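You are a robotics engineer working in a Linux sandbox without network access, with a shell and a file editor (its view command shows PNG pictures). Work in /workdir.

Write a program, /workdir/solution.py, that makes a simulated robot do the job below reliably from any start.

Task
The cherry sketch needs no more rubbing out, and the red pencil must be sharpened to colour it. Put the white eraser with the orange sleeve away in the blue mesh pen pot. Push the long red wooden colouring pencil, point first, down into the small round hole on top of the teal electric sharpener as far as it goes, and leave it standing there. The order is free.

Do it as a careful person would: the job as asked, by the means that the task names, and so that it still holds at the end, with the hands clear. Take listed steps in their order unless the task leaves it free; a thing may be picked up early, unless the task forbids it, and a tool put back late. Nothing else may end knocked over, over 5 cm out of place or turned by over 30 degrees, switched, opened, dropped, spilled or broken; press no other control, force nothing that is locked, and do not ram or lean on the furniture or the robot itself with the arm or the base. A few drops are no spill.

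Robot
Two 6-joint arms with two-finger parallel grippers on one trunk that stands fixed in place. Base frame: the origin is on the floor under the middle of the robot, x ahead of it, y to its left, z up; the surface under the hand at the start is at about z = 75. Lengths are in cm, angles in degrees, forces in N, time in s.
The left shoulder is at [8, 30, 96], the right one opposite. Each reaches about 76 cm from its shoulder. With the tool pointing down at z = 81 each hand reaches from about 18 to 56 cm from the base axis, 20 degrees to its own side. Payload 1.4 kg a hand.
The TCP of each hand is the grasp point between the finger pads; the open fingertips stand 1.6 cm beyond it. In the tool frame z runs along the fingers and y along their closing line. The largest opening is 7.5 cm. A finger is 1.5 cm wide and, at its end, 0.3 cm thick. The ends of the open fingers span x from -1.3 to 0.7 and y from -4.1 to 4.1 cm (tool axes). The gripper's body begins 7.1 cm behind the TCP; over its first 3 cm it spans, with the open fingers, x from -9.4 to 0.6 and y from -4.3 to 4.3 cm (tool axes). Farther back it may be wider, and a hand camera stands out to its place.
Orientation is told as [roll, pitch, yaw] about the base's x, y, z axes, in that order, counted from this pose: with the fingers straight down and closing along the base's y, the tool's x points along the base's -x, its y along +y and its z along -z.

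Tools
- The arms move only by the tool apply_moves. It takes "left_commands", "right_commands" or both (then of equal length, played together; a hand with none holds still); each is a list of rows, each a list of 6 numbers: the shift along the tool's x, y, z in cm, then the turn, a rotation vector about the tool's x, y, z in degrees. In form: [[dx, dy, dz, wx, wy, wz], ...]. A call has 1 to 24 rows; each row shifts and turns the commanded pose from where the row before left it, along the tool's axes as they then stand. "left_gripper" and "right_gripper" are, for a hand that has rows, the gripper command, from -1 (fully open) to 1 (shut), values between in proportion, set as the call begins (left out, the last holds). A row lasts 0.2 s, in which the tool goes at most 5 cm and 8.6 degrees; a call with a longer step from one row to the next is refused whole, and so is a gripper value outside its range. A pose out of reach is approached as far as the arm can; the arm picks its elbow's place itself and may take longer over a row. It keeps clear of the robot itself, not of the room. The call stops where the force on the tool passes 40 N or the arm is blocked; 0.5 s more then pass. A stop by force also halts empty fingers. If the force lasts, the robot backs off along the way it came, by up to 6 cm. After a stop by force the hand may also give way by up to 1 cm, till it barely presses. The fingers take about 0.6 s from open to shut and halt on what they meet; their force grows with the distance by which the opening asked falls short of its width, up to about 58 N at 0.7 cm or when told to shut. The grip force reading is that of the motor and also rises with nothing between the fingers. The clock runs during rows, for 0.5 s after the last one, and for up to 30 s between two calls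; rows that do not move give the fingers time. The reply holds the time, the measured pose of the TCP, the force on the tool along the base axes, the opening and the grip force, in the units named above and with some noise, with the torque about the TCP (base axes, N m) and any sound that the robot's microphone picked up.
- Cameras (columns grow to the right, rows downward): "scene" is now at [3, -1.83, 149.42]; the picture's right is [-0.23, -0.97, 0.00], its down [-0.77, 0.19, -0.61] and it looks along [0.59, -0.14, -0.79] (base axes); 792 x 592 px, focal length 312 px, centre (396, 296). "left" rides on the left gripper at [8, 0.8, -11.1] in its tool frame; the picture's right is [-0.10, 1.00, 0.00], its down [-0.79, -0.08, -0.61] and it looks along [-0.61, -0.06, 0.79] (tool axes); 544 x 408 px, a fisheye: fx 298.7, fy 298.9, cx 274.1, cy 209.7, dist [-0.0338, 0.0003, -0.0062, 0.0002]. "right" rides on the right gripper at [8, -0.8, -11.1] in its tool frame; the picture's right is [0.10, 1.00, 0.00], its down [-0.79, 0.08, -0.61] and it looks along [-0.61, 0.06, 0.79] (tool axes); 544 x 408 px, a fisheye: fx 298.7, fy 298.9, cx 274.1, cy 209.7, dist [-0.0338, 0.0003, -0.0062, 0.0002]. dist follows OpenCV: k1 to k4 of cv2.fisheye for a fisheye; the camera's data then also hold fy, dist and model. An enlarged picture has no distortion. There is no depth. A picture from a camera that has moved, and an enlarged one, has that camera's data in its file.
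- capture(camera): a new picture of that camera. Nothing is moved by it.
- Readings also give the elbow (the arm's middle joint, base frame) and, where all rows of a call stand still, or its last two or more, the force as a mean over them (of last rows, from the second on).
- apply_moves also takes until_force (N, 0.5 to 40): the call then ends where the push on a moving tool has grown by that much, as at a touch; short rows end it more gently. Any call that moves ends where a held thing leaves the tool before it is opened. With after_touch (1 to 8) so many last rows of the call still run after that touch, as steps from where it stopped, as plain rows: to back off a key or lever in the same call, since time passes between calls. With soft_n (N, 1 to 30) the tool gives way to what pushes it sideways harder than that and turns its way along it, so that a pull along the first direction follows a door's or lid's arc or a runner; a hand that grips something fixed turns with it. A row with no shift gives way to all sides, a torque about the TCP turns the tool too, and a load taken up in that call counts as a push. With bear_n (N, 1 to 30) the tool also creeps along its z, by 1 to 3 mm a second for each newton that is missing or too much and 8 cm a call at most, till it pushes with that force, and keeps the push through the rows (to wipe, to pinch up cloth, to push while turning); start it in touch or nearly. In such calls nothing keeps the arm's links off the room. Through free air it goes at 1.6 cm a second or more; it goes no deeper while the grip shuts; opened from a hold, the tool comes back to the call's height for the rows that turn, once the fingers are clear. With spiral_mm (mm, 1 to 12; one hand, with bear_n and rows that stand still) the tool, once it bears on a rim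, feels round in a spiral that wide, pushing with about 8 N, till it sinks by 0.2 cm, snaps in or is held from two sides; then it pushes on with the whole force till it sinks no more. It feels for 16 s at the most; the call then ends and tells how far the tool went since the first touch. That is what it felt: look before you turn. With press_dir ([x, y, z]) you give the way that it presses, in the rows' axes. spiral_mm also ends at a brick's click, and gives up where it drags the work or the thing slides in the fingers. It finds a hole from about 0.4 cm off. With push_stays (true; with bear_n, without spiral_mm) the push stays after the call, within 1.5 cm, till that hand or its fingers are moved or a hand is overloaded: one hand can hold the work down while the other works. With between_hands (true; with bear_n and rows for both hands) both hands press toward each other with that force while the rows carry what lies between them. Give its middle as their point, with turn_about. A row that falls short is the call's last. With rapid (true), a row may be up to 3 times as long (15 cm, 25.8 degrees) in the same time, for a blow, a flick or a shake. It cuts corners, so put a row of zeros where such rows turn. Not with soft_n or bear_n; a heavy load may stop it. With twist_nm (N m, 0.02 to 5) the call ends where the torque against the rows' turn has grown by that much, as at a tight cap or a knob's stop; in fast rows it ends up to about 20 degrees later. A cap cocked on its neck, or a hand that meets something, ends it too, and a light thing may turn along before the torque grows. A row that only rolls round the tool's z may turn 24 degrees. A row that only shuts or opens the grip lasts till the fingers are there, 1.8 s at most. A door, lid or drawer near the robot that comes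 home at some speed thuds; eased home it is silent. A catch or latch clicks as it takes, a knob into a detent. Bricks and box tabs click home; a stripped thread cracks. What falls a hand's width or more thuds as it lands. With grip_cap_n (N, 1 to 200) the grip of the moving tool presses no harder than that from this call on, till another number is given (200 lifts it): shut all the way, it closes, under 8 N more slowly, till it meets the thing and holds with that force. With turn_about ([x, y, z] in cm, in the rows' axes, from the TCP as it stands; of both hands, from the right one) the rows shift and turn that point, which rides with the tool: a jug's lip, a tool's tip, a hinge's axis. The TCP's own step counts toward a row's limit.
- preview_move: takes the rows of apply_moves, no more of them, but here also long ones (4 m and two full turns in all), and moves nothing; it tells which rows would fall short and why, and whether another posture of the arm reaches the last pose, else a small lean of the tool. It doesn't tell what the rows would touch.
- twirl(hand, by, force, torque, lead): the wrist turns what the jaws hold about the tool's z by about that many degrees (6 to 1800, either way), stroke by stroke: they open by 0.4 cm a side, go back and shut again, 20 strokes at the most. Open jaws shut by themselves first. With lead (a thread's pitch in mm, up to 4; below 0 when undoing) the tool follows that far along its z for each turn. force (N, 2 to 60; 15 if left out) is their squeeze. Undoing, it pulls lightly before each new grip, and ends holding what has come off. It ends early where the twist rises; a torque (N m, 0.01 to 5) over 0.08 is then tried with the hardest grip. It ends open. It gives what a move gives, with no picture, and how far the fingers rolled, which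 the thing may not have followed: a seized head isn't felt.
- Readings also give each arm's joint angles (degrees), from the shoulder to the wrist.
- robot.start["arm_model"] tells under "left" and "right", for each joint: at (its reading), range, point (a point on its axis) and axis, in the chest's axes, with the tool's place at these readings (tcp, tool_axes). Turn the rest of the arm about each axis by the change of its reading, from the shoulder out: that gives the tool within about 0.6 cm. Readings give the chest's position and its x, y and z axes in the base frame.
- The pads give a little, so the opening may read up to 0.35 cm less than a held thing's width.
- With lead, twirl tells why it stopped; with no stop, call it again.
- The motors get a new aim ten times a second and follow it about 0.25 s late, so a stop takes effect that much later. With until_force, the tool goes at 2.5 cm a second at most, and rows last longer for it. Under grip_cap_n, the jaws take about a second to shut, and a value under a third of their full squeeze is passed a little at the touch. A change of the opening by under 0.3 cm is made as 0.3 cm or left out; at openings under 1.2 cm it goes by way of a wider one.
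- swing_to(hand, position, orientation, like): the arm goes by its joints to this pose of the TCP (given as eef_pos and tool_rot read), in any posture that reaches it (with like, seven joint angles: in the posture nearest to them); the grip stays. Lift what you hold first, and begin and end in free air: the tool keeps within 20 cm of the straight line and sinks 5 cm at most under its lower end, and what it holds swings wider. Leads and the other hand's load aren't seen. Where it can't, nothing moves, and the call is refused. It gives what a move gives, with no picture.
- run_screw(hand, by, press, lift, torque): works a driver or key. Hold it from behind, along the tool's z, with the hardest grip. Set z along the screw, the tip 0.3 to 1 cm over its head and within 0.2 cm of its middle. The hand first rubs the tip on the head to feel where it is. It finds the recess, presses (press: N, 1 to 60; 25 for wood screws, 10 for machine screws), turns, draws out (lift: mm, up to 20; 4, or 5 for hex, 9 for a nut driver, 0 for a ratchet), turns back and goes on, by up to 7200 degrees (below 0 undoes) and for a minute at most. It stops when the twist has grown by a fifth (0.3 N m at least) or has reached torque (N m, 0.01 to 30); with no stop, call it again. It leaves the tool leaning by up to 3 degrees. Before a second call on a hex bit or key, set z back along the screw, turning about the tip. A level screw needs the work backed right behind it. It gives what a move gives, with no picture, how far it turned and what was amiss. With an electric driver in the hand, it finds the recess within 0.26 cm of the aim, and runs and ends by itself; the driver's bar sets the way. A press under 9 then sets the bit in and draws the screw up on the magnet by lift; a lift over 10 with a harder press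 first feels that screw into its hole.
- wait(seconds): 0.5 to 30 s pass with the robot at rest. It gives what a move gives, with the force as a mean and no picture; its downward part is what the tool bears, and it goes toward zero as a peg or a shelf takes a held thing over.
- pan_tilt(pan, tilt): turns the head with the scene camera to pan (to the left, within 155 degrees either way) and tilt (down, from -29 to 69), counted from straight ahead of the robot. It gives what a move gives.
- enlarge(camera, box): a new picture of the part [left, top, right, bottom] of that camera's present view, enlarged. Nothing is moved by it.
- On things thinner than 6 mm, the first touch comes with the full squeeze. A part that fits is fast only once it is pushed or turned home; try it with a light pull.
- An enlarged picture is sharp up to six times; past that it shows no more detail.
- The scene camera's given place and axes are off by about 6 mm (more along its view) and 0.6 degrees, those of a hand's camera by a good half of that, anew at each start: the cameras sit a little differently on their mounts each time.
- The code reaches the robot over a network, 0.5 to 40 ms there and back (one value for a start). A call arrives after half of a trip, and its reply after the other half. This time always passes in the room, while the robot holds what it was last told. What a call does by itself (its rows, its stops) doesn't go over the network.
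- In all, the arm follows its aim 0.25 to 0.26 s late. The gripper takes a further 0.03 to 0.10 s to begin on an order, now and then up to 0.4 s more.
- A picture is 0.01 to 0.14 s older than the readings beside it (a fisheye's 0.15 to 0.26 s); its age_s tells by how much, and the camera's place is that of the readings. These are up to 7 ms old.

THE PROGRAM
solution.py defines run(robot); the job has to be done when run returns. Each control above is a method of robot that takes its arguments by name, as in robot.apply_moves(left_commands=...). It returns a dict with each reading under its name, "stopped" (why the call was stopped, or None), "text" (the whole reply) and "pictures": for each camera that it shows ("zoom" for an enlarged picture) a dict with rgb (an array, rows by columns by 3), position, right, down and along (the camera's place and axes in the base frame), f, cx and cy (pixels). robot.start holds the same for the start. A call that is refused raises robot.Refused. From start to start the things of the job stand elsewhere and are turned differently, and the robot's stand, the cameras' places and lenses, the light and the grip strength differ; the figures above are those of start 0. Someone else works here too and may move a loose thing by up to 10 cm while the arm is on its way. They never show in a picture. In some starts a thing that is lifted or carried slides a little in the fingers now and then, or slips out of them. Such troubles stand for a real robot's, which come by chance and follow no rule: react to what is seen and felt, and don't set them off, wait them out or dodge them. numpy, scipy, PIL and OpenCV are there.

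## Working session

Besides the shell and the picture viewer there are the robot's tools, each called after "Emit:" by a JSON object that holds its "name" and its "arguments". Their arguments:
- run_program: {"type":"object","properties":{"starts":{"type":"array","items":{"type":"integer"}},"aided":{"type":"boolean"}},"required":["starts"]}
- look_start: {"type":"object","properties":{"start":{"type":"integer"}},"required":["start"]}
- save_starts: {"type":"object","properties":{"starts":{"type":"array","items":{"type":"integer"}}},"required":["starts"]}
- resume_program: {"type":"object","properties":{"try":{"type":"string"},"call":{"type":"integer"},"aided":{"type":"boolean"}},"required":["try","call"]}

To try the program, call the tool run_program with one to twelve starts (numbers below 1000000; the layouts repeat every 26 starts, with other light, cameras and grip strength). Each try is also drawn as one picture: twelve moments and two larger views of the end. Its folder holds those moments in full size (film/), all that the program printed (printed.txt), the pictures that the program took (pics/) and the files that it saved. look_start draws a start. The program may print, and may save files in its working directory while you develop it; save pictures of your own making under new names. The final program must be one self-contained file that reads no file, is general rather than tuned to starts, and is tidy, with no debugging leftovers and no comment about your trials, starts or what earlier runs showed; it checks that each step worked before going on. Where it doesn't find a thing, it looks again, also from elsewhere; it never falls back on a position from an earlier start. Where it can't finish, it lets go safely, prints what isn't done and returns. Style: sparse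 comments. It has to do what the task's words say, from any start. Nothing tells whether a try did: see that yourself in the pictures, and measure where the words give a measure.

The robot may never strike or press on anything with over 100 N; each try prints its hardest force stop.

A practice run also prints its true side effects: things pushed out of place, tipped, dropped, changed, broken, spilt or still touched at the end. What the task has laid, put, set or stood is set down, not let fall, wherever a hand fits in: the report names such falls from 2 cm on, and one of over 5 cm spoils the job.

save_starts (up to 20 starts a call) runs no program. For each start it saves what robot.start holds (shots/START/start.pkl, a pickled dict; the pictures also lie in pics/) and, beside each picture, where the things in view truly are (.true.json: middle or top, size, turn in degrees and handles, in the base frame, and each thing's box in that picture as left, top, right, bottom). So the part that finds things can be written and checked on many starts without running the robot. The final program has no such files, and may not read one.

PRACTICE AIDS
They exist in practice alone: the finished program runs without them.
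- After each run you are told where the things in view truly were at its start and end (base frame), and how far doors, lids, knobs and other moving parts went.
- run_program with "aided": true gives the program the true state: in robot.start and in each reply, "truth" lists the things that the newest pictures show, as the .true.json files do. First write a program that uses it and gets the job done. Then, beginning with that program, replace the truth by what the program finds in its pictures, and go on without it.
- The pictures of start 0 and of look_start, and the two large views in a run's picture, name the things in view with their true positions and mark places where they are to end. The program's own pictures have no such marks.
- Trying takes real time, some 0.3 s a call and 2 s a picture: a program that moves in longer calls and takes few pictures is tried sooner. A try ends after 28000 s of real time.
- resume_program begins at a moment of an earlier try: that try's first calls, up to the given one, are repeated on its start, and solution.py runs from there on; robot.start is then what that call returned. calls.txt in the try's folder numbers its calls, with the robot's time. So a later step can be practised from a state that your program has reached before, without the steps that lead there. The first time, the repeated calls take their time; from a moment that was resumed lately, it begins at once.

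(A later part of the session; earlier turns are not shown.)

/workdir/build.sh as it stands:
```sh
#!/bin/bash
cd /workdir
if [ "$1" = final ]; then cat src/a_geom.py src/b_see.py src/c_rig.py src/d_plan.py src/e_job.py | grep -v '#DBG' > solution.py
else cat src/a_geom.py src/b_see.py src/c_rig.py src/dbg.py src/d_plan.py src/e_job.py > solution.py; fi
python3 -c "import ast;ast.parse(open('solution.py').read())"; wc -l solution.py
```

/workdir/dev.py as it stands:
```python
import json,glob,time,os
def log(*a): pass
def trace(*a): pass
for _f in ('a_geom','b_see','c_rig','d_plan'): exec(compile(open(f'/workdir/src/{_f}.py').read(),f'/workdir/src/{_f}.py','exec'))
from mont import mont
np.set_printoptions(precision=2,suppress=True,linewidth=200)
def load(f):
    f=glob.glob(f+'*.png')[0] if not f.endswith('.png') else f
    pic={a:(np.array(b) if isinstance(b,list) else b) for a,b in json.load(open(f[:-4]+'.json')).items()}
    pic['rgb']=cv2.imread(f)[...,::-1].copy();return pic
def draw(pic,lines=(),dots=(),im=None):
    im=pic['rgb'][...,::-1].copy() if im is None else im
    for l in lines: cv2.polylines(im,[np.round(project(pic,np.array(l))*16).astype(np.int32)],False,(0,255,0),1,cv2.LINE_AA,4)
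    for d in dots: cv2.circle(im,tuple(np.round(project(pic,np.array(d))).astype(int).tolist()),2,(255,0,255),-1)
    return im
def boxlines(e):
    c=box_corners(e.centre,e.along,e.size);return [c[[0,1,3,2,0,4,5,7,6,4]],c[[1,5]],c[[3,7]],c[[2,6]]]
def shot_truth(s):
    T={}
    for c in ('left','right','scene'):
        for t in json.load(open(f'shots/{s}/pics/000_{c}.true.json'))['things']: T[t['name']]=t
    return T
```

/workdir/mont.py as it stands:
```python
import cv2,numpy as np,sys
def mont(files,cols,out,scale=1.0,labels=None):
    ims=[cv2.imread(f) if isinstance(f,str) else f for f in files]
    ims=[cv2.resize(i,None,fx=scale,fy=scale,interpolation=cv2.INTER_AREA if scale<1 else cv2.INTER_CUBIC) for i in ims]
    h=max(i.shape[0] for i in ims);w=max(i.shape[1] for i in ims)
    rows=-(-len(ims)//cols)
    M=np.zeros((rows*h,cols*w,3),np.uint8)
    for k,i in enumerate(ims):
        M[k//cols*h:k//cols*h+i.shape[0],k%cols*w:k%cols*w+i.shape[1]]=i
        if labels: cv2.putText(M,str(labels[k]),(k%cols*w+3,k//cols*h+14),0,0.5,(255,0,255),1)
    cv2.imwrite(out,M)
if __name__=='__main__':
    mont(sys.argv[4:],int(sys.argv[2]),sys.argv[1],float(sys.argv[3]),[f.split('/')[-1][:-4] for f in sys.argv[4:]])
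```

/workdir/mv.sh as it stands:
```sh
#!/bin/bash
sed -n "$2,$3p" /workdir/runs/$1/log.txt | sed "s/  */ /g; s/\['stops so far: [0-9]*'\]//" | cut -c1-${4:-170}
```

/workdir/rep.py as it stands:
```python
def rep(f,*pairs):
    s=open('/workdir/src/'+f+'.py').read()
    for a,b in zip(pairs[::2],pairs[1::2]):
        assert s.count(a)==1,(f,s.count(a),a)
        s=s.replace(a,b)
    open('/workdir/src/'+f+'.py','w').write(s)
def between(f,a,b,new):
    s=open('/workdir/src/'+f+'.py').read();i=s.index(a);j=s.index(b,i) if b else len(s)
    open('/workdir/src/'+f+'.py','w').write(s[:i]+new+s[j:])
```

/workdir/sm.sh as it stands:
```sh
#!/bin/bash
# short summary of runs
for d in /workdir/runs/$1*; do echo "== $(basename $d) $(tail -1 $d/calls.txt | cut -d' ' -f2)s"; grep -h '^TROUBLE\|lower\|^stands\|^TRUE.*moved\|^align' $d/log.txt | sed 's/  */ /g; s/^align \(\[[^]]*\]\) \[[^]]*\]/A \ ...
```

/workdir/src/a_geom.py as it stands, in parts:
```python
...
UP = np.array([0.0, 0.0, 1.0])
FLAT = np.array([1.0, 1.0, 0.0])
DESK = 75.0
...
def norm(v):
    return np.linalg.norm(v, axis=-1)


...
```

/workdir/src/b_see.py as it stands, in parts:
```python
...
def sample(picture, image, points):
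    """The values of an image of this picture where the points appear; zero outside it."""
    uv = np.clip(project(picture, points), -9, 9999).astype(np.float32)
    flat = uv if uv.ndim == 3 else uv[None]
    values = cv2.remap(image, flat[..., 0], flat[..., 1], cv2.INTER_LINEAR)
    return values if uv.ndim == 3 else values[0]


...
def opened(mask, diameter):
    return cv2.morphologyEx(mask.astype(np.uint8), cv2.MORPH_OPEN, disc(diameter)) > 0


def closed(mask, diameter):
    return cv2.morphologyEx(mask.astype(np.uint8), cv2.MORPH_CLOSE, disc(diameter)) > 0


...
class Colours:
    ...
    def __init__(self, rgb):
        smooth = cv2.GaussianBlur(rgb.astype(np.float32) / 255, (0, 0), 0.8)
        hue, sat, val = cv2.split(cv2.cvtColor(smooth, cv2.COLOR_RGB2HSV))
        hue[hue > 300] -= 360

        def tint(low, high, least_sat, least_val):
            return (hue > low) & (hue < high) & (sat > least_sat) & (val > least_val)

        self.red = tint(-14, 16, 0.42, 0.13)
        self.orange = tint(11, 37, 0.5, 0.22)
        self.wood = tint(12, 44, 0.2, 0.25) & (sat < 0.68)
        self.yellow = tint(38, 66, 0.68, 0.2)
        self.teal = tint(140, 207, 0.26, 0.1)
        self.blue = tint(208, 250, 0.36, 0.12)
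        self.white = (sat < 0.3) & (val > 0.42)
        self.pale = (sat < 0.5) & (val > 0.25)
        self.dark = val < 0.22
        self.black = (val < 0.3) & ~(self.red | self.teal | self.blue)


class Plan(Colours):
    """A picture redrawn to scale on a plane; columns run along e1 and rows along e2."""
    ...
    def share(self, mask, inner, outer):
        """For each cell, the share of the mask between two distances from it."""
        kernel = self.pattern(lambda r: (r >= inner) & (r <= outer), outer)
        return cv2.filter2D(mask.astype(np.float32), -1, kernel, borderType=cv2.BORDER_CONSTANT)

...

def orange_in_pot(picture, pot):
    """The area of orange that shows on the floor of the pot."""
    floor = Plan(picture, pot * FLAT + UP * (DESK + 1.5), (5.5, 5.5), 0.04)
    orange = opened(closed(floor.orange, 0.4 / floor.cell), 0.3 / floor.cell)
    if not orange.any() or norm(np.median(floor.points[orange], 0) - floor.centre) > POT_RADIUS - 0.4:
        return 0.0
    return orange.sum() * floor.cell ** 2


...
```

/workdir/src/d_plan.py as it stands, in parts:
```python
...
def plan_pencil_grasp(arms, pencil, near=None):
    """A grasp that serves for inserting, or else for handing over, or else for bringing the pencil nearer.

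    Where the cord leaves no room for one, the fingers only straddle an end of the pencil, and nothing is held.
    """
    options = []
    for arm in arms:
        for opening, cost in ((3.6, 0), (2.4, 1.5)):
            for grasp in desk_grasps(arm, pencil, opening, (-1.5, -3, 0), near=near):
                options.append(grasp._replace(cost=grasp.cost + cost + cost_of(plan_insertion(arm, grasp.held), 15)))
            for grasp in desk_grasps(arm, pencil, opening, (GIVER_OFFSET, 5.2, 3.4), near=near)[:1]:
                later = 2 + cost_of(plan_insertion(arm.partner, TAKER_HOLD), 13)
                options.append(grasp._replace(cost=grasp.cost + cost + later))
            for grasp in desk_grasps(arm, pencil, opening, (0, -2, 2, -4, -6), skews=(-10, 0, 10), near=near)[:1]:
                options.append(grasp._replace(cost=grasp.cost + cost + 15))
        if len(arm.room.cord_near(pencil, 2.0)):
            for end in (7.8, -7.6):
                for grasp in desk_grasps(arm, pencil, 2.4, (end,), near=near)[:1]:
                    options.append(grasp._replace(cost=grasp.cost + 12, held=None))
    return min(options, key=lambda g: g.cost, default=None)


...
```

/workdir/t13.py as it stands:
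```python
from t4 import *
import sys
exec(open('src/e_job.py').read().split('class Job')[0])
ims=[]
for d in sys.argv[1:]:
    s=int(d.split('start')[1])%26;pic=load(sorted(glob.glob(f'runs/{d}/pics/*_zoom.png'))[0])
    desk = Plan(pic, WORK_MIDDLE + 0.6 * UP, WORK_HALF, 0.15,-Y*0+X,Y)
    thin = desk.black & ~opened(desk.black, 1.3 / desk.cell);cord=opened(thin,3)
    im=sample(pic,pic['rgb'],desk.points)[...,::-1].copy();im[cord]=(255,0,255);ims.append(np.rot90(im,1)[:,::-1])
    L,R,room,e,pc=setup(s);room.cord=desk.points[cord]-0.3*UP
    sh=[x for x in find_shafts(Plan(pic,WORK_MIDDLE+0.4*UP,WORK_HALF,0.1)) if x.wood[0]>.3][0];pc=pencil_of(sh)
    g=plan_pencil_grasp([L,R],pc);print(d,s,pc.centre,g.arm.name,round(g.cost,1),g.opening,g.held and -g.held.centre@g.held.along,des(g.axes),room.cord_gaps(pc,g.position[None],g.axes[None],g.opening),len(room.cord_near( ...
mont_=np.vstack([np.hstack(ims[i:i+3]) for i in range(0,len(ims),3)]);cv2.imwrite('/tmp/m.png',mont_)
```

View /tmp/m.png

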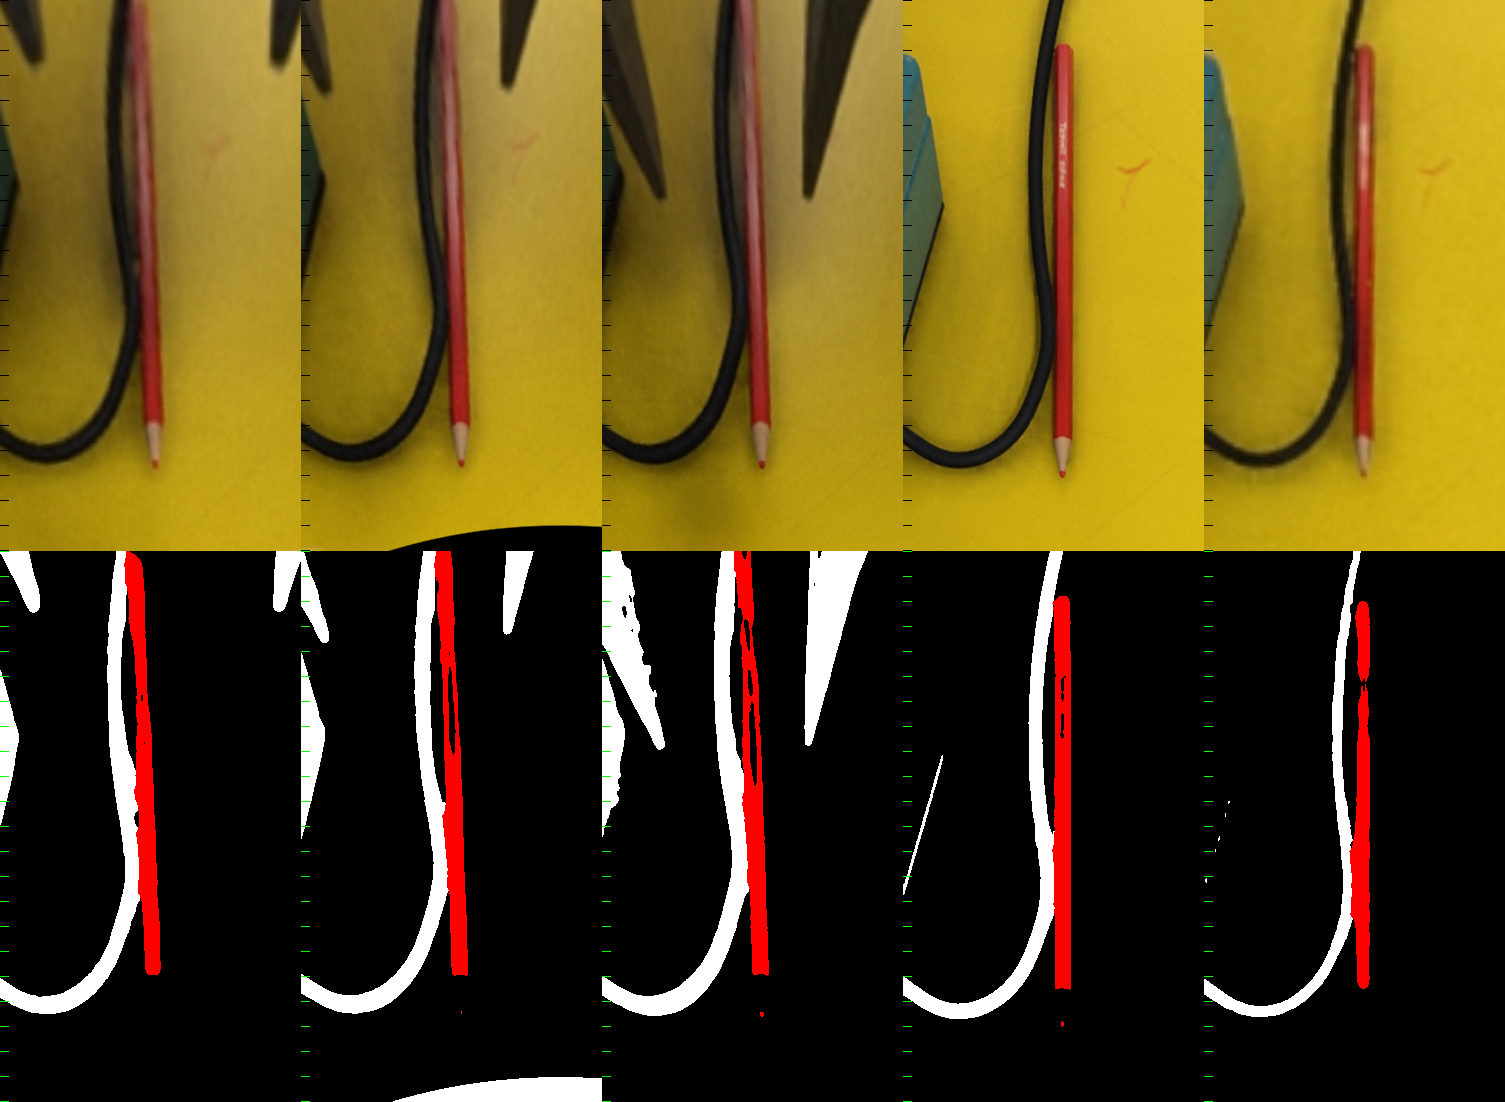

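```bash
cd /workdir && sed -i 's/desk_grasps(arm, pencil, 2.4, (end,)/desk_grasps(arm, pencil, 2.0, (end,)/' src/d_plan.py && sed -i 's/    sh=\[x for x in.*$/    sh=find_shafts(Plan(pic,pc.centre,(12,4),0.1))[0];pc=pencil_of(sh._replace(ends=sh.ends[np.argsort(sh.ends[:,0])]))/' t13.py && python3 t13.py 016_start49 007_start40 016_start44 016_start47 016_start48 016_start51 && python3 -c "
import cv2;i=cv2.imread('/tmp/m.png');print(i.shape);cv2.imwrite('/tmp/m.png',cv2.resize(i,None,fx=.8,fy=.8))"
```

```text
016_start49 23 [53.87  2.66 75.4 ] left 20.7 2.0 None [lean 35 cam 180] [0.4] 0 [53.73 12.31 86.8 ]
007_start40 14 [52.72  2.67 75.4 ] right 2.4 3.6 4.796189218785116 [lean 25 cam -180] [9.] 0 [50.21 20.01 86.8 ]
016_start44 18 [48.1   3.09 75.4 ] right 3.2 3.6 4.829999999999991 [lean 30 cam -179] [5.25] 0 [49.28 13.32 86.8 ]
016_start47 21 [48.2  7.9 75.4] right 3.2 3.6 4.85772229816168 [lean 35 cam 180] [5.58] 0 [54.02 17.69 86.8 ]
016_start48 22 [54.78  2.11 75.4 ] right 2.7 3.6 4.8300000000000045 [lean 30 cam 180] [9.] 0 [50.36 25.54 86.8 ]
016_start51 25 [53.2   2.53 75.4 ] right 2.5 3.6 4.7961892187851065 [lean 25 cam 180] [8.44] 0 [57.94 13.22 86.8 ]
(666, 1683, 3)
```

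View /tmp/m.png

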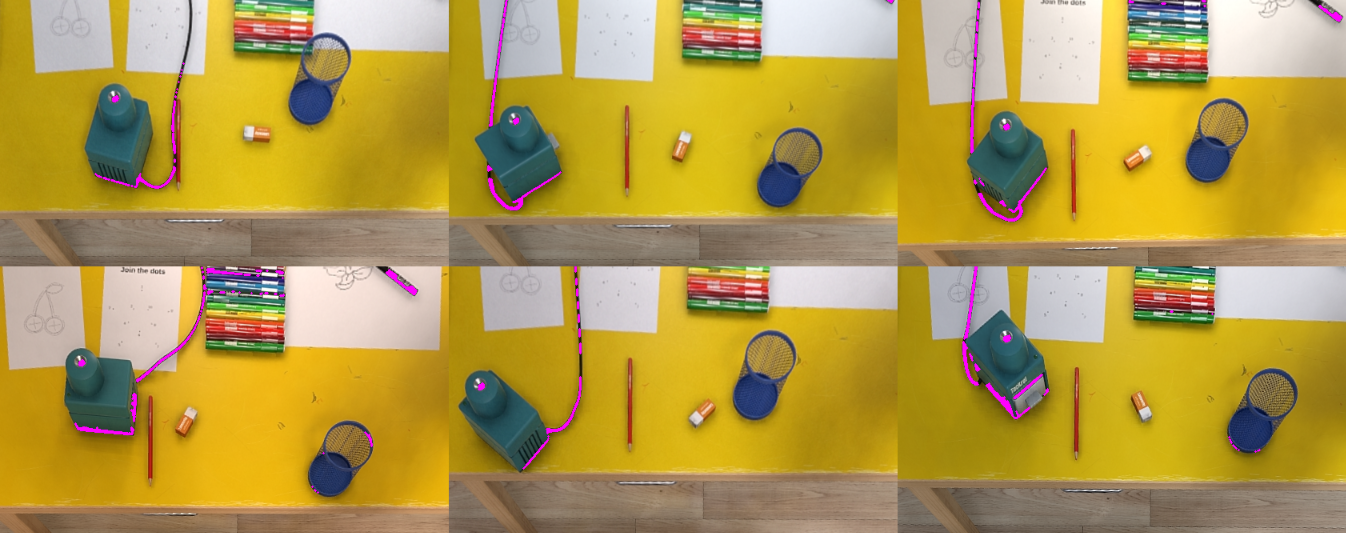

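```bash
cd /workdir && python3 - <<'E'
from rep import *
rep('b_see','''        self.black = (val < 0.3) & ~(self.red | self.teal | self.blue)
''','''        self.brightness = val
''','''def orange_in_pot(''','''def cord_in(plan):
    """The points of a plan of the desk that belong to long, thin, black things."""
    black = (plan.brightness < 0.5 * np.median(plan.brightness[plan.yellow])) & ~(plan.red | plan.teal | plan.blue)
    thin = closed(black & ~opened(black, 1.4 / plan.cell), 0.6 / plan.cell)
    _, labels, stats, _ = cv2.connectedComponentsWithStats(thin.astype(np.uint8))
    long = norm(stats[:, [cv2.CC_STAT_WIDTH, cv2.CC_STAT_HEIGHT]]) * plan.cell > 5
    return plan.points[thin & long[labels]] * FLAT + UP * (DESK + 0.3)


def orange_in_pot(''')
rep('e_job','''        thin = desk.black & ~opened(desk.black, 1.3 / desk.cell)
        self.room.cord = desk.points[opened(thin, 3)] - 0.3 * UP
''','''        self.room.cord = cord_in(desk)
''')
s=open('t13.py').read()
s=s.replace("thin = desk.black & ~opened(desk.black, 1.3 / desk.cell);cord=opened(thin,3)","pts=cord_in(desk);cord=np.zeros(desk.red.shape,bool);ij=np.round((pts-desk.points[0,0])/0.15).astype(int);cord[ij[:,1],ij[:,0]]=True")
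open('t13.py','w').write(s)
E
python3 t13.py 016_start49 016_start46 016_start44 016_start47 016_start48 016_start43 && python3 -c "
import cv2;i=cv2.imread('/tmp/m.png');print(i.shape);cv2.imwrite('/tmp/m.png',cv2.resize(i,None,fx=.7,fy=.7))"; ./build.sh
```

```text
016_start49 23 [53.87  2.66 75.4 ] left 20.7 2.0 None [lean 35 cam 180] [0.4] 0 [53.73 12.31 86.8 ]
016_start46 20 [53.53  3.04 75.4 ] right 2.7 3.6 4.8300000000000045 [lean 30 cam 180] [9.] 0 [56.7  15.12 86.8 ]
016_start44 18 [48.1   3.09 75.4 ] right 3.2 3.6 4.829999999999991 [lean 30 cam -179] [9.] 0 [49.28 13.32 86.8 ]
016_start47 21 [48.2  7.9 75.4] right 3.2 3.6 4.85772229816168 [lean 35 cam 180] [5.39] 0 [54.02 17.69 86.8 ]
016_start48 22 [54.78  2.11 75.4 ] right 2.7 3.6 4.8300000000000045 [lean 30 cam 180] [9.] 0 [50.36 25.54 86.8 ]
016_start43 17 [52.9  -0.81 75.4 ] right 2.1 3.6 4.757232229321064 [lean 20 cam -180] [9.] 0 [56.04 19.12 86.8 ]
(666, 1683, 3)
1652 solution.py
```

View /tmp/m.png

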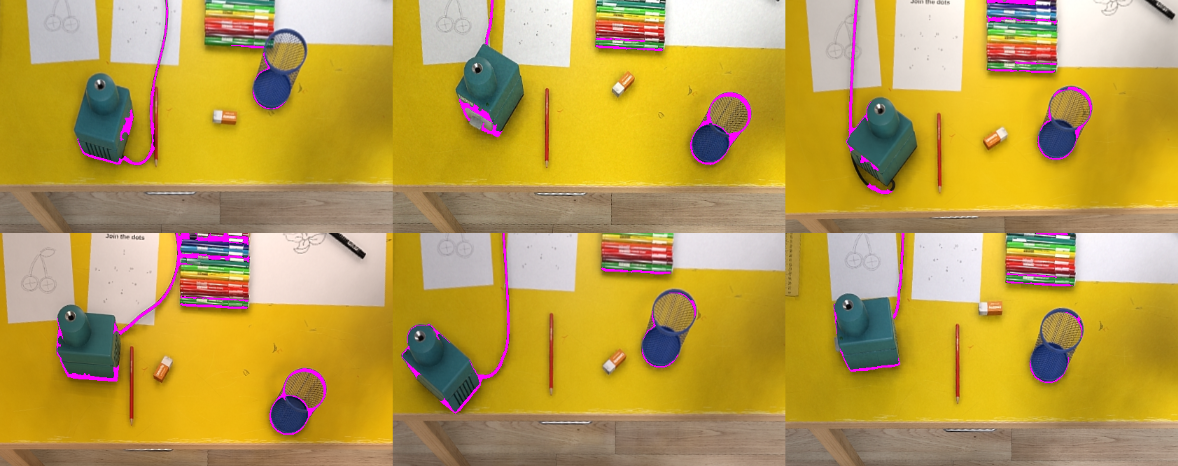

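```bash
cd /workdir && python3 - <<'E'
from rep import *
rep('b_see','''    _, labels, stats, _ = cv2.connectedComponentsWithStats(thin.astype(np.uint8))
    long = norm(stats[:, [cv2.CC_STAT_WIDTH, cv2.CC_STAT_HEIGHT]]) * plan.cell > 5
''','''    count, labels = cv2.connectedComponents(thin.astype(np.uint8))
    no_shadow = plan.share(plan.red | plan.orange, 0, 1.0) < 0.02
    long = np.bincount(labels[no_shadow], minlength=count) * plan.cell ** 2 > 2
''')
E
python3 t13.py 016_start49 016_start46 016_start44 | cut -c1-110; ./build.sh
```

```text
016_start49 23 [53.87  2.66 75.4 ] left 20.7 2.0 None [lean 35 cam 180] [0.4] 0 [53.73 12.31 86.8 ]
016_start46 20 [53.53  3.04 75.4 ] right 2.7 3.6 4.8300000000000045 [lean 30 cam 180] [9.] 0 [56.7  15.12 86.8
016_start44 18 [48.1   3.09 75.4 ] right 3.2 3.6 4.829999999999991 [lean 30 cam -179] [9.] 0 [49.28 13.32 86.8
1653 solution.py
```

Emit:
{"name": "run_program", "arguments": {"starts": [75,56,58,69,65,68], "aided": true}}

```text
start 75: the program ran to its end; ended at 246 s after 210 calls; force stops 0; side effects: none; picture: runs/018_start75/film.png
truly, at the start (base frame, cm): eraser middle [55.4, -11.8, 75.6], turned 85.0 degrees; pen pot middle [61.5, -21.9, 79.9], turned -130.0 degrees; blunt colouring pencil middle [53.4, 3.0, 75.4], turned -90.0 degrees; sharpener's mouth top [53.4, 12.8, 83.0], turned 74.0 degrees; electric pencil sharpener middle [51.7, 13.3, 80.9], turned 74.0 degrees; shavings tray middle [54.7, 12.4, 77.7], turned 74.0 degrees; felt pen cap middle [71.1, -20.1, 75.6], turned -3.0 degrees; wine felt pen cap middle [72.5, -20.3, 75.6], turned 87.0 degrees; felt pen cap middle [73.9, -20.2, 75.6], turned -3.0 degrees; felt pen middle [71.4, -14.4, 75.6], turned -3.0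 degrees; felt pen cap middle [75.2, -20.1, 75.6], turned -3.0 degrees; wine felt pen middle [72.8, -14.5, 75.6], turned 87.0 degrees; felt pen cap middle [76.8, -20.3, 75.6], turned -3.0 degrees; felt pen middle [74.2, -14.4, 75.6], turned -3.0 degrees; lime felt pen cap middle [78.1, -20.4, 75.6], turned -4.0 degrees; felt pen middle [75.6, -14.4, 75.6], turned -3.0 degrees
truly, at the end (base frame, cm): eraser middle [61.2, -22.0, 76.0], turned 7.0 degrees; pen pot middle [61.5, -21.9, 79.9], turned -130.0 degrees; blunt colouring pencil middle [53.4, 3.0, 75.4], turned -90.0 degrees; sharpener's mouth top [53.4, 12.8, 83.0], turned 74.0 degrees; electric pencil sharpener middle [51.7, 13.3, 80.9], turned 74.0 degrees
truly, parts that move: left table drawer slides from 0 (shut) to 320 (open) mm: 0 at the start, 0 to 0 on the way, 0 at the end
Starting over: the pencil is no longer where it was
Starting over: the pencil is no longer where it was
Starting over: the pencil is no longer where it was
Starting over: the pencil is no longer where it was
Starting over: the pencil is no longer where it was
Starting over: the pencil is no longer where it was
Starting over: the pencil is no longer where it was
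Starting over: the pencil is no longer where it was
Starting over: the pencil is no longer where it was
Starting over: the pencil is no longer where it was
Starting over: the pencil is no longer where it was
Starting over: the pencil is no longer where it was
Not done: the red pencil does not stand in the sharpener.

start 56: the program ran to its end; ended at 153 s after 116 calls; force stops 0; side effects: none; picture: runs/018_start56/film.png
truly, at the start (base frame, cm): eraser middle [51.7, -4.0, 75.6], turned -52.0 degrees; pen pot middle [51.9, -15.4, 79.9], turned -35.0 degrees; blunt colouring pencil middle [53.4, 8.0, 75.4], turned -91.0 degrees; sharpener's mouth top [55.7, 26.2, 83.0], turned 69.0 degrees; electric pencil sharpener middle [54.0, 26.9, 80.9], turned 69.0 degrees; shavings tray middle [56.9, 25.8, 77.7], turned 69.0 degrees; felt pen cap middle [71.1, -15.1, 75.6], turned -3.0 degrees; wine felt pen cap middle [72.5, -15.3, 75.6], turned 87.0 degrees; felt pen cap middle [73.9, -15.2, 75.6], turned -3.0 degrees; felt pen cap middle [75.2, -15.1, 75.6], turned -3.0 degrees; felt pen middle [71.4, -9.4, 75.6], turned -3.0 degrees; pencil sketch of cherries middle [78.5, 28.5, 75.0], its own corners [[67.5, 35.1, 75.0], [68.5, 20.4, 75.0], [89.5, 21.9, 75.0], [88.5, 36.6, 75.0]], 100% lying open; wine felt pen middle [72.8, -9.5, 75.6], turned 87.0 degrees; felt pen cap middle [76.8, -15.3, 75.6], turned -3.0 degrees; left table drawer middle [63.7, 5.0, 65.5], slid to 0.0 (shut 0.0, open 32.0); felt pen middle [74.2, -9.4, 75.6], turned -3.0 degrees
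truly, at the end (base frame, cm): eraser middle [51.4, -14.4, 76.0], turned -4.0 degrees; pen pot middle [51.9, -15.4, 79.9], turned -35.0 degrees; blunt colouring pencil middle [56.1, 25.9, 91.6], turned -51.0 degrees; sharpener's mouth top [55.7, 26.2, 83.0], turned 69.0 degrees; electric pencil sharpener middle [54.0, 26.9, 80.9], turned 69.0 degrees; right table drawer middle [63.7, -65.0, 65.5], slid to 0.0 (shut 0.0, open 32.0)
truly, parts that move: left table drawer slides from 0 (shut) to 320 (open) mm: 0 at the start, 0 to 0 on the way, 0 at the end; right table drawer slides from 0 (shut) to 320 (open) mm: 0 at the start, 0 to 0 on the way, 0 at the end
Done.

start 58: the program ran to its end; ended at 170 s after 124 calls; force stops 0; side effects: none; picture: runs/018_start58/film.png
truly, at the start (base frame, cm): eraser middle [51.0, -4.4, 75.6], turned 38.0 degrees; pen pot middle [42.8, -16.7, 79.9], turned 101.0 degrees; blunt colouring pencil middle [48.4, 3.0, 75.4], turned -90.0 degrees; sharpener's mouth top [57.4, 17.5, 83.0], turned 102.0 degrees; electric pencil sharpener middle [55.6, 17.1, 80.9], turned 102.0 degrees; felt pen cap middle [66.1, -20.1, 75.6], turned -3.0 degrees; wine felt pen cap middle [67.5, -20.3, 75.6], turned 87.0 degrees; felt pen cap middle [68.9, -20.2, 75.6], turned -3.0 degrees; felt pen middle [66.4, -14.4, 75.6], turned -3.0 degrees; felt pen cap middle [70.2, -20.1, 75.6], turned -3.0 degrees; wine felt pen middle [67.8, -14.5, 75.6], turned 87.0 degrees; felt pen cap middle [71.8, -20.3, 75.6], turned -3.0 degrees; felt pen middle [69.2, -14.4, 75.6], turned -3.0 degrees; lime felt pen cap middle [73.1, -20.4, 75.6], turned -4.0 degrees; pencil sketch of cherries middle [73.5, 23.5, 75.0], its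 own corners [[62.5, 30.1, 75.0], [63.5, 15.4, 75.0], [84.5, 16.9, 75.0], [83.5, 31.6, 75.0]], 100% lying open; felt pen middle [70.6, -14.4, 75.6], turned -3.0 degrees
truly, at the end (base frame, cm): eraser middle [44.3, -21.6, 76.0], turned 12.0 degrees; pen pot middle [44.5, -21.6, 79.9], turned 98.0 degrees; blunt colouring pencil middle [57.7, 17.5, 91.7], turned -50.0 degrees; sharpener's mouth top [57.4, 17.5, 83.0], turned 102.0 degrees; electric pencil sharpener middle [55.6, 17.1, 80.9], turned 102.0 degrees; felt pen cap middle [66.1, -20.1, 75.6], turned -3.0 degrees; right table drawer middle [58.7, -70.0, 65.5], slid to 0.0 (shut 0.0, open 32.0); wine felt pen cap middle [67.5, -20.3, 75.6], turned 87.0 degrees
truly, parts that move: right table drawer slides from 0 (shut) to 320 (open) mm: 0 at the start, 0 to 0 on the way, 0 at the end; left table drawer slides from 0 (shut) to 320 (open) mm: 0 at the start, 0 to 0 on the way, 0 at the end
Starting over: the pen pot or the sharpener has been moved
Done.

start 69: the program ran to its end; ended at 303 s after 213 calls; force stops 0; side effects: none; picture: runs/018_start69/film.png
truly, at the start (base frame, cm): eraser middle [65.4, -9.1, 75.6], turned 92.0 degrees; pen pot middle [53.7, -21.7, 79.9], turned 128.0 degrees; blunt colouring pencil middle [53.4, -2.0, 75.4], turned -90.0 degrees; sharpener's mouth top [56.5, 18.1, 83.0], turned -173.0 degrees; shavings tray middle [56.3, 19.4, 77.7], turned -173.0 degrees; electric pencil sharpener middle [56.7, 16.3, 80.9], turned -173.0 degrees; felt pen cap middle [71.1, -25.1, 75.6], turned -3.0 degrees; wine felt pen cap middle [72.5, -25.3, 75.6], turned 87.0 degrees; felt pen middle [71.4, -19.4, 75.6], turned -3.0 degrees; felt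 pen cap middle [73.9, -25.2, 75.6], turned -3.0 degrees; wine felt pen middle [72.8, -19.5, 75.6], turned 87.0 degrees; felt pen cap middle [75.2, -25.1, 75.6], turned -3.0 degrees; felt pen middle [74.2, -19.4, 75.6], turned -3.0 degrees; felt pen cap middle [76.8, -25.3, 75.6], turned -3.0 degrees; felt pen middle [75.6, -19.4, 75.6], turned -3.0 degrees; lime felt pen cap middle [78.1, -25.4, 75.6], turned -4.0 degrees
truly, at the end (base frame, cm): eraser middle [65.4, -9.1, 75.6], turned 92.0 degrees; pen pot middle [53.7, -21.7, 79.9], turned 128.0 degrees; blunt colouring pencil middle [56.4, 17.7, 91.6], turned -118.0 degrees; sharpener's mouth top [56.5, 18.1, 83.0], turned -173.0 degrees; electric pencil sharpener middle [56.7, 16.3, 80.9], turned -173.0 degrees
truly, parts that move: left table drawer slides from 0 (shut) to 320 (open) mm: 0 at the start, 0 to 0 on the way, 0 at the end
Starting over: the eraser is no longer where it was
Starting over: the eraser is no longer where it was
Starting over: the eraser is no longer where it was
Starting over: the eraser is no longer where it was
Starting over: the eraser is no longer where it was
Starting over: the eraser is no longer where it was
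Starting over: the eraser is no longer where it was
Starting over: the eraser is no longer where it was
Starting over: the eraser is no longer where it was
Starting over: the eraser is no longer where it was
Starting over: the eraser is no longer where it was
Starting over: the eraser is no longer where it was
Not done: the eraser is not in the pen pot.

start 65: the program ran to its end; ended at 466 s after 380 calls; force stops 0; side effects: none; picture: runs/018_start65/film.png
truly, at the start (base frame, cm): eraser middle [68.0, -4.3, 75.6], turned 173.0 degrees; pen pot middle [62.6, -38.6, 79.9], turned -38.0 degrees; blunt colouring pencil middle [53.4, 3.0, 75.4], turned -90.0 degrees; sharpener's mouth top [46.4, 23.7, 83.0], turned -148.0 degrees; electric pencil sharpener middle [47.3, 22.2, 80.9], turned -148.0 degrees; shavings tray middle [45.7, 24.8, 77.7], turned -148.0 degrees; felt pen cap middle [71.1, -20.1, 75.6], turned -3.0 degrees; wine felt pen cap middle [72.5, -20.3, 75.6], turned 87.0 degrees; felt pen cap middle [73.9, -20.2, 75.6], turned -3.0 degrees; felt pen middle [71.4, -14.4, 75.6], turned -3.0 degrees; felt pen cap middle [75.2, -20.1, 75.6], turned -3.0 degrees; wine felt pen middle [72.8, -14.5, 75.6], turned 87.0 degrees; felt pen cap middle [76.8, -20.3, 75.6], turned -3.0 degrees; felt pen middle [74.2, -14.4, 75.6], turned -3.0 degrees; lime felt pen cap middle [78.1, -20.4, 75.6], turned -4.0 degrees; felt pen middle [75.6, -14.4, 75.6], turned -3.0 degrees
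truly, at the end (base frame, cm): eraser middle [68.0, -4.3, 75.6], turned 173.0 degrees; pen pot middle [62.6, -38.6, 79.9], turned -38.0 degrees; blunt colouring pencil middle [46.8, 24.2, 91.6], turned -22.0 degrees; sharpener's mouth top [47.0, 24.7, 83.0], turned -157.0 degrees; shavings tray middle [46.5, 25.9, 77.7], turned -157.0 degrees; electric pencil sharpener middle [47.7, 23.0, 80.9], turned -157.0 degrees
truly, parts that move: left table drawer slides from 0 (shut) to 320 (open) mm: 0 at the start, 0 to 0 on the way, 0 at the end
Starting over: the pen pot or the sharpener has been moved
Starting over: the eraser is no longer where it was
Starting over: the eraser is no longer where it was
Starting over: the eraser is no longer where it was
Starting over: the eraser is no longer where it was
Starting over: the eraser is no longer where it was
Starting over: the pen pot or the sharpener has been moved
Starting over: the eraser is no longer where it was
Starting over: the eraser is no longer where it was
Starting over: the eraser is no longer where it was
Starting over: the eraser is no longer where it was
Starting over: the eraser is no longer where it was
Starting over: the eraser is no longer where it was
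Not done: the eraser is not in the pen pot.

start 68: the program ran to its end; ended at 160 s after 118 calls; force stops 0; side effects: none; picture: runs/018_start68/film.png
truly, at the start (base frame, cm): eraser middle [57.8, -0.8, 75.6], turned -136.0 degrees; pen pot middle [61.4, -10.0, 79.9], turned -17.0 degrees; blunt colouring pencil middle [53.4, 8.0, 75.4], turned -90.0 degrees; sharpener's mouth top [52.7, 27.3, 83.0], turned 167.0 degrees; electric pencil sharpener middle [52.3, 25.6, 80.9], turned 167.0 degrees; shavings tray middle [53.0, 28.6, 77.7], turned 167.0 degrees; felt pen cap middle [71.1, -15.1, 75.6], turned -3.0 degrees; wine felt pen cap middle [72.5, -15.3, 75.6], turned 87.0 degrees; felt pen cap middle [73.9, -15.2, 75.6], turned -3.0 degrees; felt pen cap middle [75.2, -15.1, 75.6], turned -3.0 degrees; felt pen middle [71.4, -9.4, 75.6], turned -3.0 degrees; pencil sketch of cherries middle [78.5, 28.5, 75.0], its own corners [[67.5, 35.1, 75.0], [68.5, 20.4, 75.0], [89.5, 21.9, 75.0], [88.5, 36.6, 75.0]], 100% lying open; wine felt pen middle [72.8, -9.5, 75.6], turned 87.0 degrees; felt pen cap middle [76.8, -15.3, 75.6], turned -3.0 degrees; left table drawer middle [63.7, 5.0, 65.5], slid to 0.0 (shut 0.0, open 32.0); felt pen middle [74.2, -9.4, 75.6], turned -3.0 degrees
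truly, at the end (base frame, cm): eraser middle [60.4, -10.2, 76.0], turned -159.0 degrees; pen pot middle [61.3, -9.9, 79.9], turned -17.0 degrees; blunt colouring pencil middle [52.3, 27.8, 91.6], turned -51.0 degrees; sharpener's mouth top [52.7, 27.3, 83.0], turned 167.0 degrees; electric pencil sharpener middle [52.3, 25.6, 80.9], turned 167.0 degrees; right table drawer middle [63.7, -65.0, 65.5], slid to 0.0 (shut 0.0, open 32.0)
truly, parts that move: left table drawer slides from 0 (shut) to 320 (open) mm: 0 at the start, 0 to 0 on the way, 0 at the end; right table drawer slides from 0 (shut) to 320 (open) mm: 0 at the start, 0 to 0 on the way, 0 at the end
Done.
```

```bash
cd /workdir && ./sm.sh 018 420 | sed 's/TROUBLE the [a-z]* is no longer where it was;/T;/g'; for s in 75 69 65; do n=$(grep -n "no longer" runs/018_start$s/log.txt | head -1 | cut -d: -f1); ./mv.sh 018_start$s $((n-9)) $n 140 | grep -v "TRUE\|search\|front"; echo; done; grep -h landmark runs/018_start65/log.txt; for s in 75 69 65; do ls runs/018_start$s/pics | grep "left.png\|right.png" | sed 's/.png//' | head -11 | tr '\n' ' '; echo; done
```

```text
== 018_start56 152.7s
 off -0.28;TRUE eraser [51.80 -3.70 75.60] 1 moved 0.3 36.10;TRUE eraser [51.40 -14.40 76.00] 0 moved 6.7 52.90; off -0.04;TRUE blunt co [53.50 8.40 75.40] 90 moved 0.4 86.50;A [-0.02 0.06 2.71] 1.92;A [0.06 0.06 1.20] 1.45; off -0.50;stands [1.18 -0.59 12.81] -0.42;

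== 018_start58 169.9s
TRUE pen pot [44.50 -21.60 79.90] 0 moved 5.2 16.80;TROUBLE the pen pot or the sharpener has been moved; off 0.34;TRUE eraser [44.30 -21.60 76.00] 0 moved 6.0 61.50; off 0.39;TRUE blunt co [48.50 3.50 75.40] 90 moved 0.5 88.00;A [-0.65 0.03 2.84] 3.39;A [-0.14 -0.09 1.11] 0.82; off 1.60;stands [0.73 0.17 13.41] 0.13;

== 018_start65 466.5s
TROUBLE the pen pot or the sharpener has been moved;T;T;T;T;T;TROUBLE the pen pot or the sharpener has been moved; off 0.71; off 0.03;TRUE blunt co [53.50 3.40 75.40] 90 moved 0.4 212.60;A [0.43 1.13 3.71]

== 018_start68 160.2s
 off -0.35; off 0.10;TRUE eraser [58.10 -0.60 75.80] 12 moved 0.4 42.80;TRUE eraser [60.40 -10.20 76.00] 0 moved 6.3 57.00; off -0.03;TRUE blunt co [53.60 7.50 75.40] 90 moved 0.5 88.10;A [0.82 -1.26 4.83] 3.84;A [0.19 -0.00 0.91] 0.83; off 1.68;TRUE blunt co [52.30 27.80 91.60] 174 moved 0.5 145.80;stands [-0.79 1.14 13.30] 0.07;

== 018_start69 303.1s
T;T;T;T;T;T; off -1.05; off -0.02;TRUE blunt co [53.60 -3.20 75.40] 90 moved 1.2 124.00;A [0.44 -2.18 3.93] 0.75;A [0.34 0.22 1.40] 2.04;A [0.03 0.01 1.14] 1.78; 

== 018_start75 245.9s
 off 0.27;TRUE eraser [55.50 -12.20 75.60] 0 moved 0.4 35.70;TRUE eraser [61.20 -22.00 76.00] 0 moved 6.5 57.40;T;T;T;T;T;T;TROUBLE the pencil is no longer where 

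grasp left 18.28 [43.46 2.33 76.68] 35.00 2.00 [-9.00 0.03 11.00]
 mv l 68.70 at [36.50 46.16 93.76] err [-0.10 -0.11 -0.25] 0.40 F [0.5, 0.5, -0.3] w 1.97 
 mv l 72.40 at [34.40 2.27 88.13] err [-0.06 -0.08 0.45] 0.30 F [3.4, -2.7, 1.4] w 1.97 
 sight pencil ([45.48 3.52 75.40 59.18 3.55 75.40] 0.55 10.20 [1.00 1.00])
grasp left 17.69 [43.97 3.52 76.68] 35.00 2.00 [0.00 0.00 6.00]
 mv l 74.40 at [43.58 3.68 82.85] err [-0.39 0.16 0.17] 0.40 F [-3.5, 2.4, 1.1] w 1.97 
 sight pencil ([46.01 3.61 75.40 59.71 3.72 75.40] 0.55 6.00 [1.00 0.98])
grasp left 17.07 [44.50 3.60 76.68] 35.00 2.00 [0.00 0.00 3.00]
 mv l 76.20 at [44.52 3.46 80.16] err [0.02 -0.14 0.48] 0.40 F [-1.1, 0.6, 0.4] w 1.97 
TROUBLE the pencil is no longer where it was

orange in pot [53.55 -21.55 85.35] 0.00
 eraser? [76.48 -19.86 75.60] [76.55 -22.46 75.62]@-71 0.26
 eraser? [65.55 -10.04 75.60] [65.53 -9.06 75.60]@92 0.93
grasp right 12.75 [64.94 -9.08 76.59] 45.00 7.50 [-12.99 -0.45 11.00]
 mv r 16.00 at [52.05 -9.65 88.35] err [0.10 -0.11 0.76] 0.70 F [-0.5, -1.6, 1.9] w 7.51 
 sight eraser [62.60 -10.31 73.31]@91 0.57
TROUBLE the eraser is no longer where it was

 mv l 42.90 at [44.04 12.22 93.27] err [0.04 0.22 0.27] 0.80 F [-4.5, 2.4, -1.1] w 7.50 
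 eraser? [57.53 3.12 75.60] [59.37 3.55 76.06]@10 edge 0.09
 mv l 46.30 at [51.98 0.37 93.33] err [-0.02 0.37 0.33] 0.50 F [-6.8, 3.6, -2.0] w 7.50 
 eraser? [68.70 -4.50 75.60] [67.43 -4.43 75.50]@174 0.70
 mv l 51.30 at [36.73 46.10 93.74] err [0.13 -0.17 -0.27] 1.20 F [2.9, 1.3, 0.9] w 7.50 
grasp right 11.62 [66.81 -4.62 77.16] 51.41 5.50 [-17.63 2.47 11.00]
 mv r 55.50 at [49.32 -2.16 88.83] err [0.13 -0.01 0.67] 0.60 F [-0.4, 0.3, 2.5] w 5.50 
TROUBLE the eraser is no longer where it was

landmark [62.02 -38.16 84.82] None
landmark [62.02 -38.16 84.82] None
000_left 000_right 016_right 021_right 024_right 042_right 046_right 072_left 075_left 077_left 087_left 
000_left 000_right 015_right 027_right 039_right 051_right 063_right 075_right 087_right 090_right 092_right 
000_left 000_right 022_left 025_left 050_left 053_left 059_right 078_left 081_left 087_right 106_left 
```

```bash
cd /workdir && ls runs/018_start65/pics | grep png | sed 's/.png//' | head -32 | tr '\n' ' '; grep -n "eraser?" runs/018_start65/log.txt | head -12 | cut -c1-100; python3 - <<'E'
import cv2,glob,numpy as np
fs=['018_start75/pics/077_left','018_start69/pics/015_right','018_start69/pics/016_zoom','018_start65/pics/059_right','018_start65/pics/008_zoom','018_start65/pics/010_zoom']
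ims=[]
for f in fs:
    i=cv2.imread('runs/'+f+'.png');print(f,None if i is None else i.shape)
    ims.append(np.zeros((408,544,3),np.uint8) if i is None else cv2.resize(i,(544,408)))
cv2.imwrite('/tmp/m.png',np.vstack([np.hstack(ims[:3]),np.hstack(ims[3:])]))
E
```

```text
000_left 000_right 000_scene 007_scene 008_zoom 009_zoom 010_zoom 011_zoom 012_zoom 013_zoom 014_zoom 015_zoom 016_zoom 017_zoom 018_zoom 019_zoom 022_left 023_zoom 025_left 026_zoom 032_zoom 036_zoom 037_zoom 038_zoom 039_zoom 040_zoom 041_zoom 042_zoom 043_zoom 044_zoom 045_zoom 046_zoom 13:  eraser? [75.93 -14.44 75.60] [75.94 -17.25 75.58]@-71 0.26
15:  eraser? [75.89 -14.49 75.60] [75.94 -17.23 75.60]@-71 0.26
19:  eraser? [75.91 -14.38 75.60] [75.94 -17.21 75.60]@-71 0.26
25:  eraser? [57.43 3.15 75.60] [59.53 3.60 76.06]@10 edge 0.09
28:  eraser? [68.72 -4.53 75.60] [67.52 -4.48 75.48]@174 0.71
42:  eraser? [75.96 -14.46 75.60] [74.79 -17.87 75.62]@-137 0.25
44:  eraser? [75.90 -14.50 75.60] [75.93 -17.26 75.60]@-71 0.26
48:  eraser? [75.91 -14.38 75.60] [75.93 -17.12 75.58]@-71 0.26
54:  eraser? [57.53 3.12 75.60] [59.37 3.55 76.06]@10 edge 0.09
57:  eraser? [68.70 -4.50 75.60] [67.43 -4.43 75.50]@174 0.70
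69:  eraser? [75.96 -14.47 75.60] [74.78 -17.84 75.60]@-137 0.25
71:  eraser? [75.90 -14.45 75.60] [75.87 -17.15 75.64]@-71 0.26
018_start75/pics/077_left (408, 544, 3)
018_start69/pics/015_right (408, 544, 3)
018_start69/pics/016_zoom (544, 544, 3)
018_start65/pics/059_right (408, 544, 3)
018_start65/pics/008_zoom (592, 792, 3)
018_start65/pics/010_zoom (592, 792, 3)
```

View /tmp/m.png

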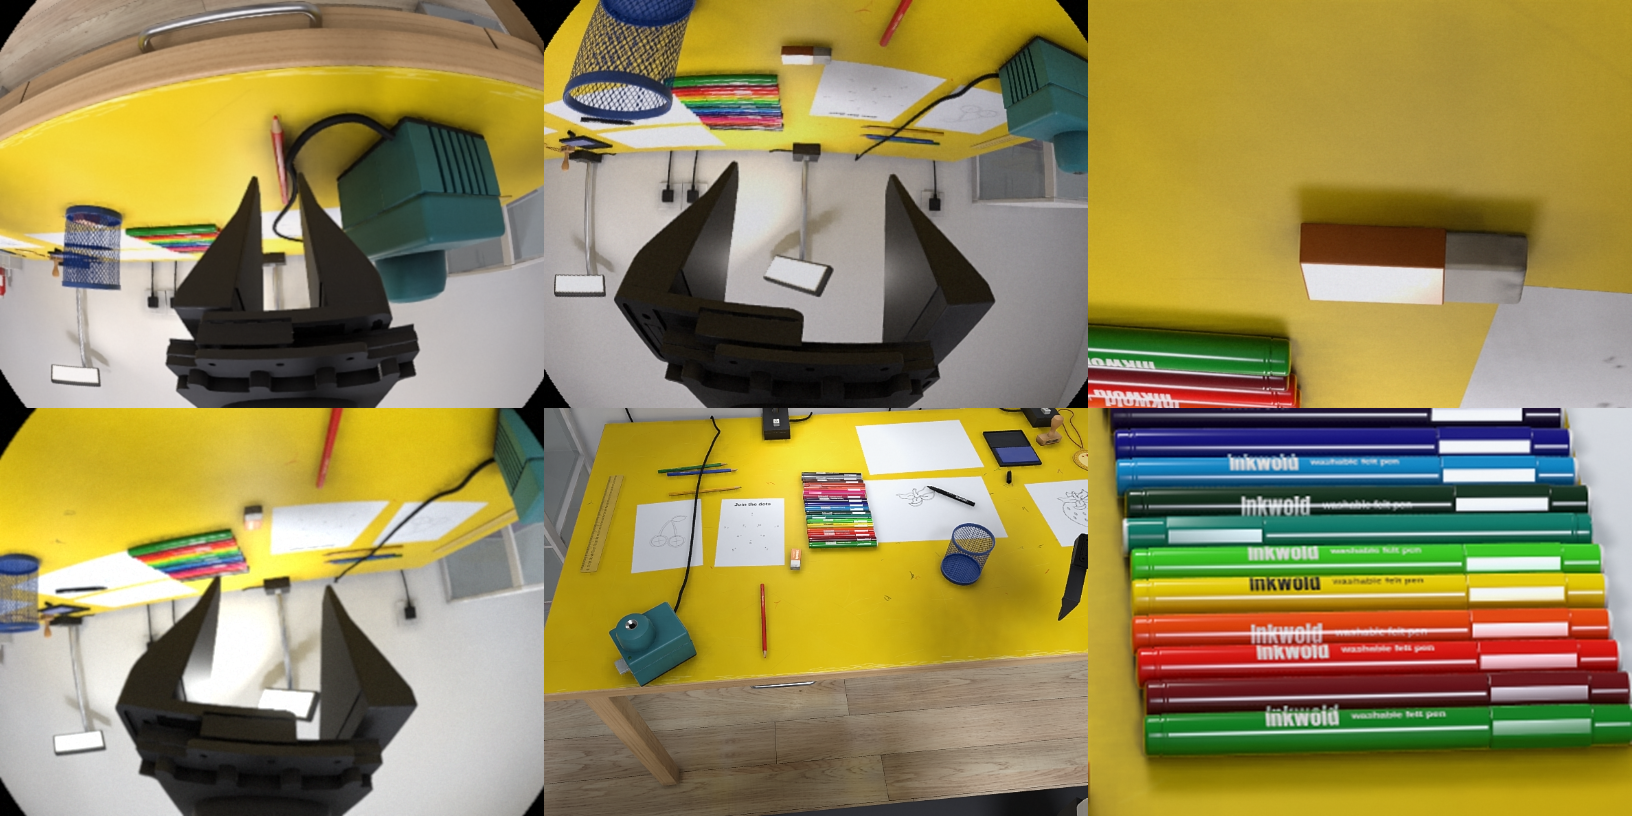

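```bash
cd /workdir && cat > t14.py <<'E'
from dev import *
ims=[]
for f,c,half in (('018_start65/pics/008_zoom',[68,-4.3,75.6],(5,5)),('018_start65/pics/059_right',[67,-4.3,75.6],(7,7)),('018_start65/pics/026_zoom',[68,-4.3,75.6],(5,5)),('018_start75/pics/077_left',[51,3.6,75.4],(9,9)),('018_start75/pics/075_left',[51,3.6,75.4],(9,9))):
    pic=load('runs/'+f);plan=Plan(pic,np.array(c),half,half[0]/150,-Y,-X)
    rgb=sample(pic,pic['rgb'],plan.points)[:300,:300];hsv=cv2.cvtColor(rgb.astype(np.float32)/255,cv2.COLOR_RGB2HSV)
    m=np.zeros_like(rgb);P=lambda a:a[:300,:300];m[P(plan.yellow)]=(0,90,90);m[P(plan.pale)]=(200,200,200);m[P(plan.wood)]=(120,160,200);m[P(plan.orange)]=(0,128,255);m[P(plan.red)]=(0,0,255)
    ims.append(np.vstack([rgb[...,::-1],cv2.applyColorMap((hsv[...,1]*255).astype(np.uint8),cv2.COLORMAP_JET),m]))
    nonyellow=~((hsv[...,0]>40)&(hsv[...,0]<66)&(hsv[...,1]>.3));col=nonyellow[100:200,110:190].sum(0).argmax()+110
    print(f,[tuple(rgb[r,col].tolist()) for r in range(60,250,19)])
cv2.imwrite('/tmp/m.png',np.hstack(ims))
E
python3 t14.py
```

```text
018_start65/pics/008_zoom [(210, 181, 58), (207, 170, 69), (201, 158, 75), (208, 156, 88), (221, 161, 101), (214, 157, 110), (233, 230, 224), (217, 217, 215), (202, 201, 199), (109, 103, 87)]
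018_start65/pics/059_right [(186, 183, 182), (100, 95, 85), (75, 66, 52), (80, 69, 43), (166, 145, 72), (192, 169, 80), (208, 185, 97), (213, 190, 104), (214, 192, 104), (213, 189, 101)]
018_start65/pics/026_zoom [(185, 158, 21), (178, 151, 19), (136, 108, 26), (98, 51, 12), (99, 51, 11), (97, 48, 9), (101, 50, 9), (139, 135, 123), (157, 156, 150), (158, 157, 153)]
018_start75/pics/077_left [(52, 45, 31), (67, 58, 41), (68, 59, 45), (46, 41, 36), (24, 22, 22), (25, 20, 12), (29, 25, 24), (19, 15, 13), (57, 45, 19), (102, 84, 25)]
018_start75/pics/075_left [(141, 105, 72), (137, 103, 66), (141, 105, 64), (139, 101, 62), (93, 61, 46), (53, 42, 41), (33, 21, 18), (95, 62, 20), (101, 63, 17), (140, 101, 32)]
```

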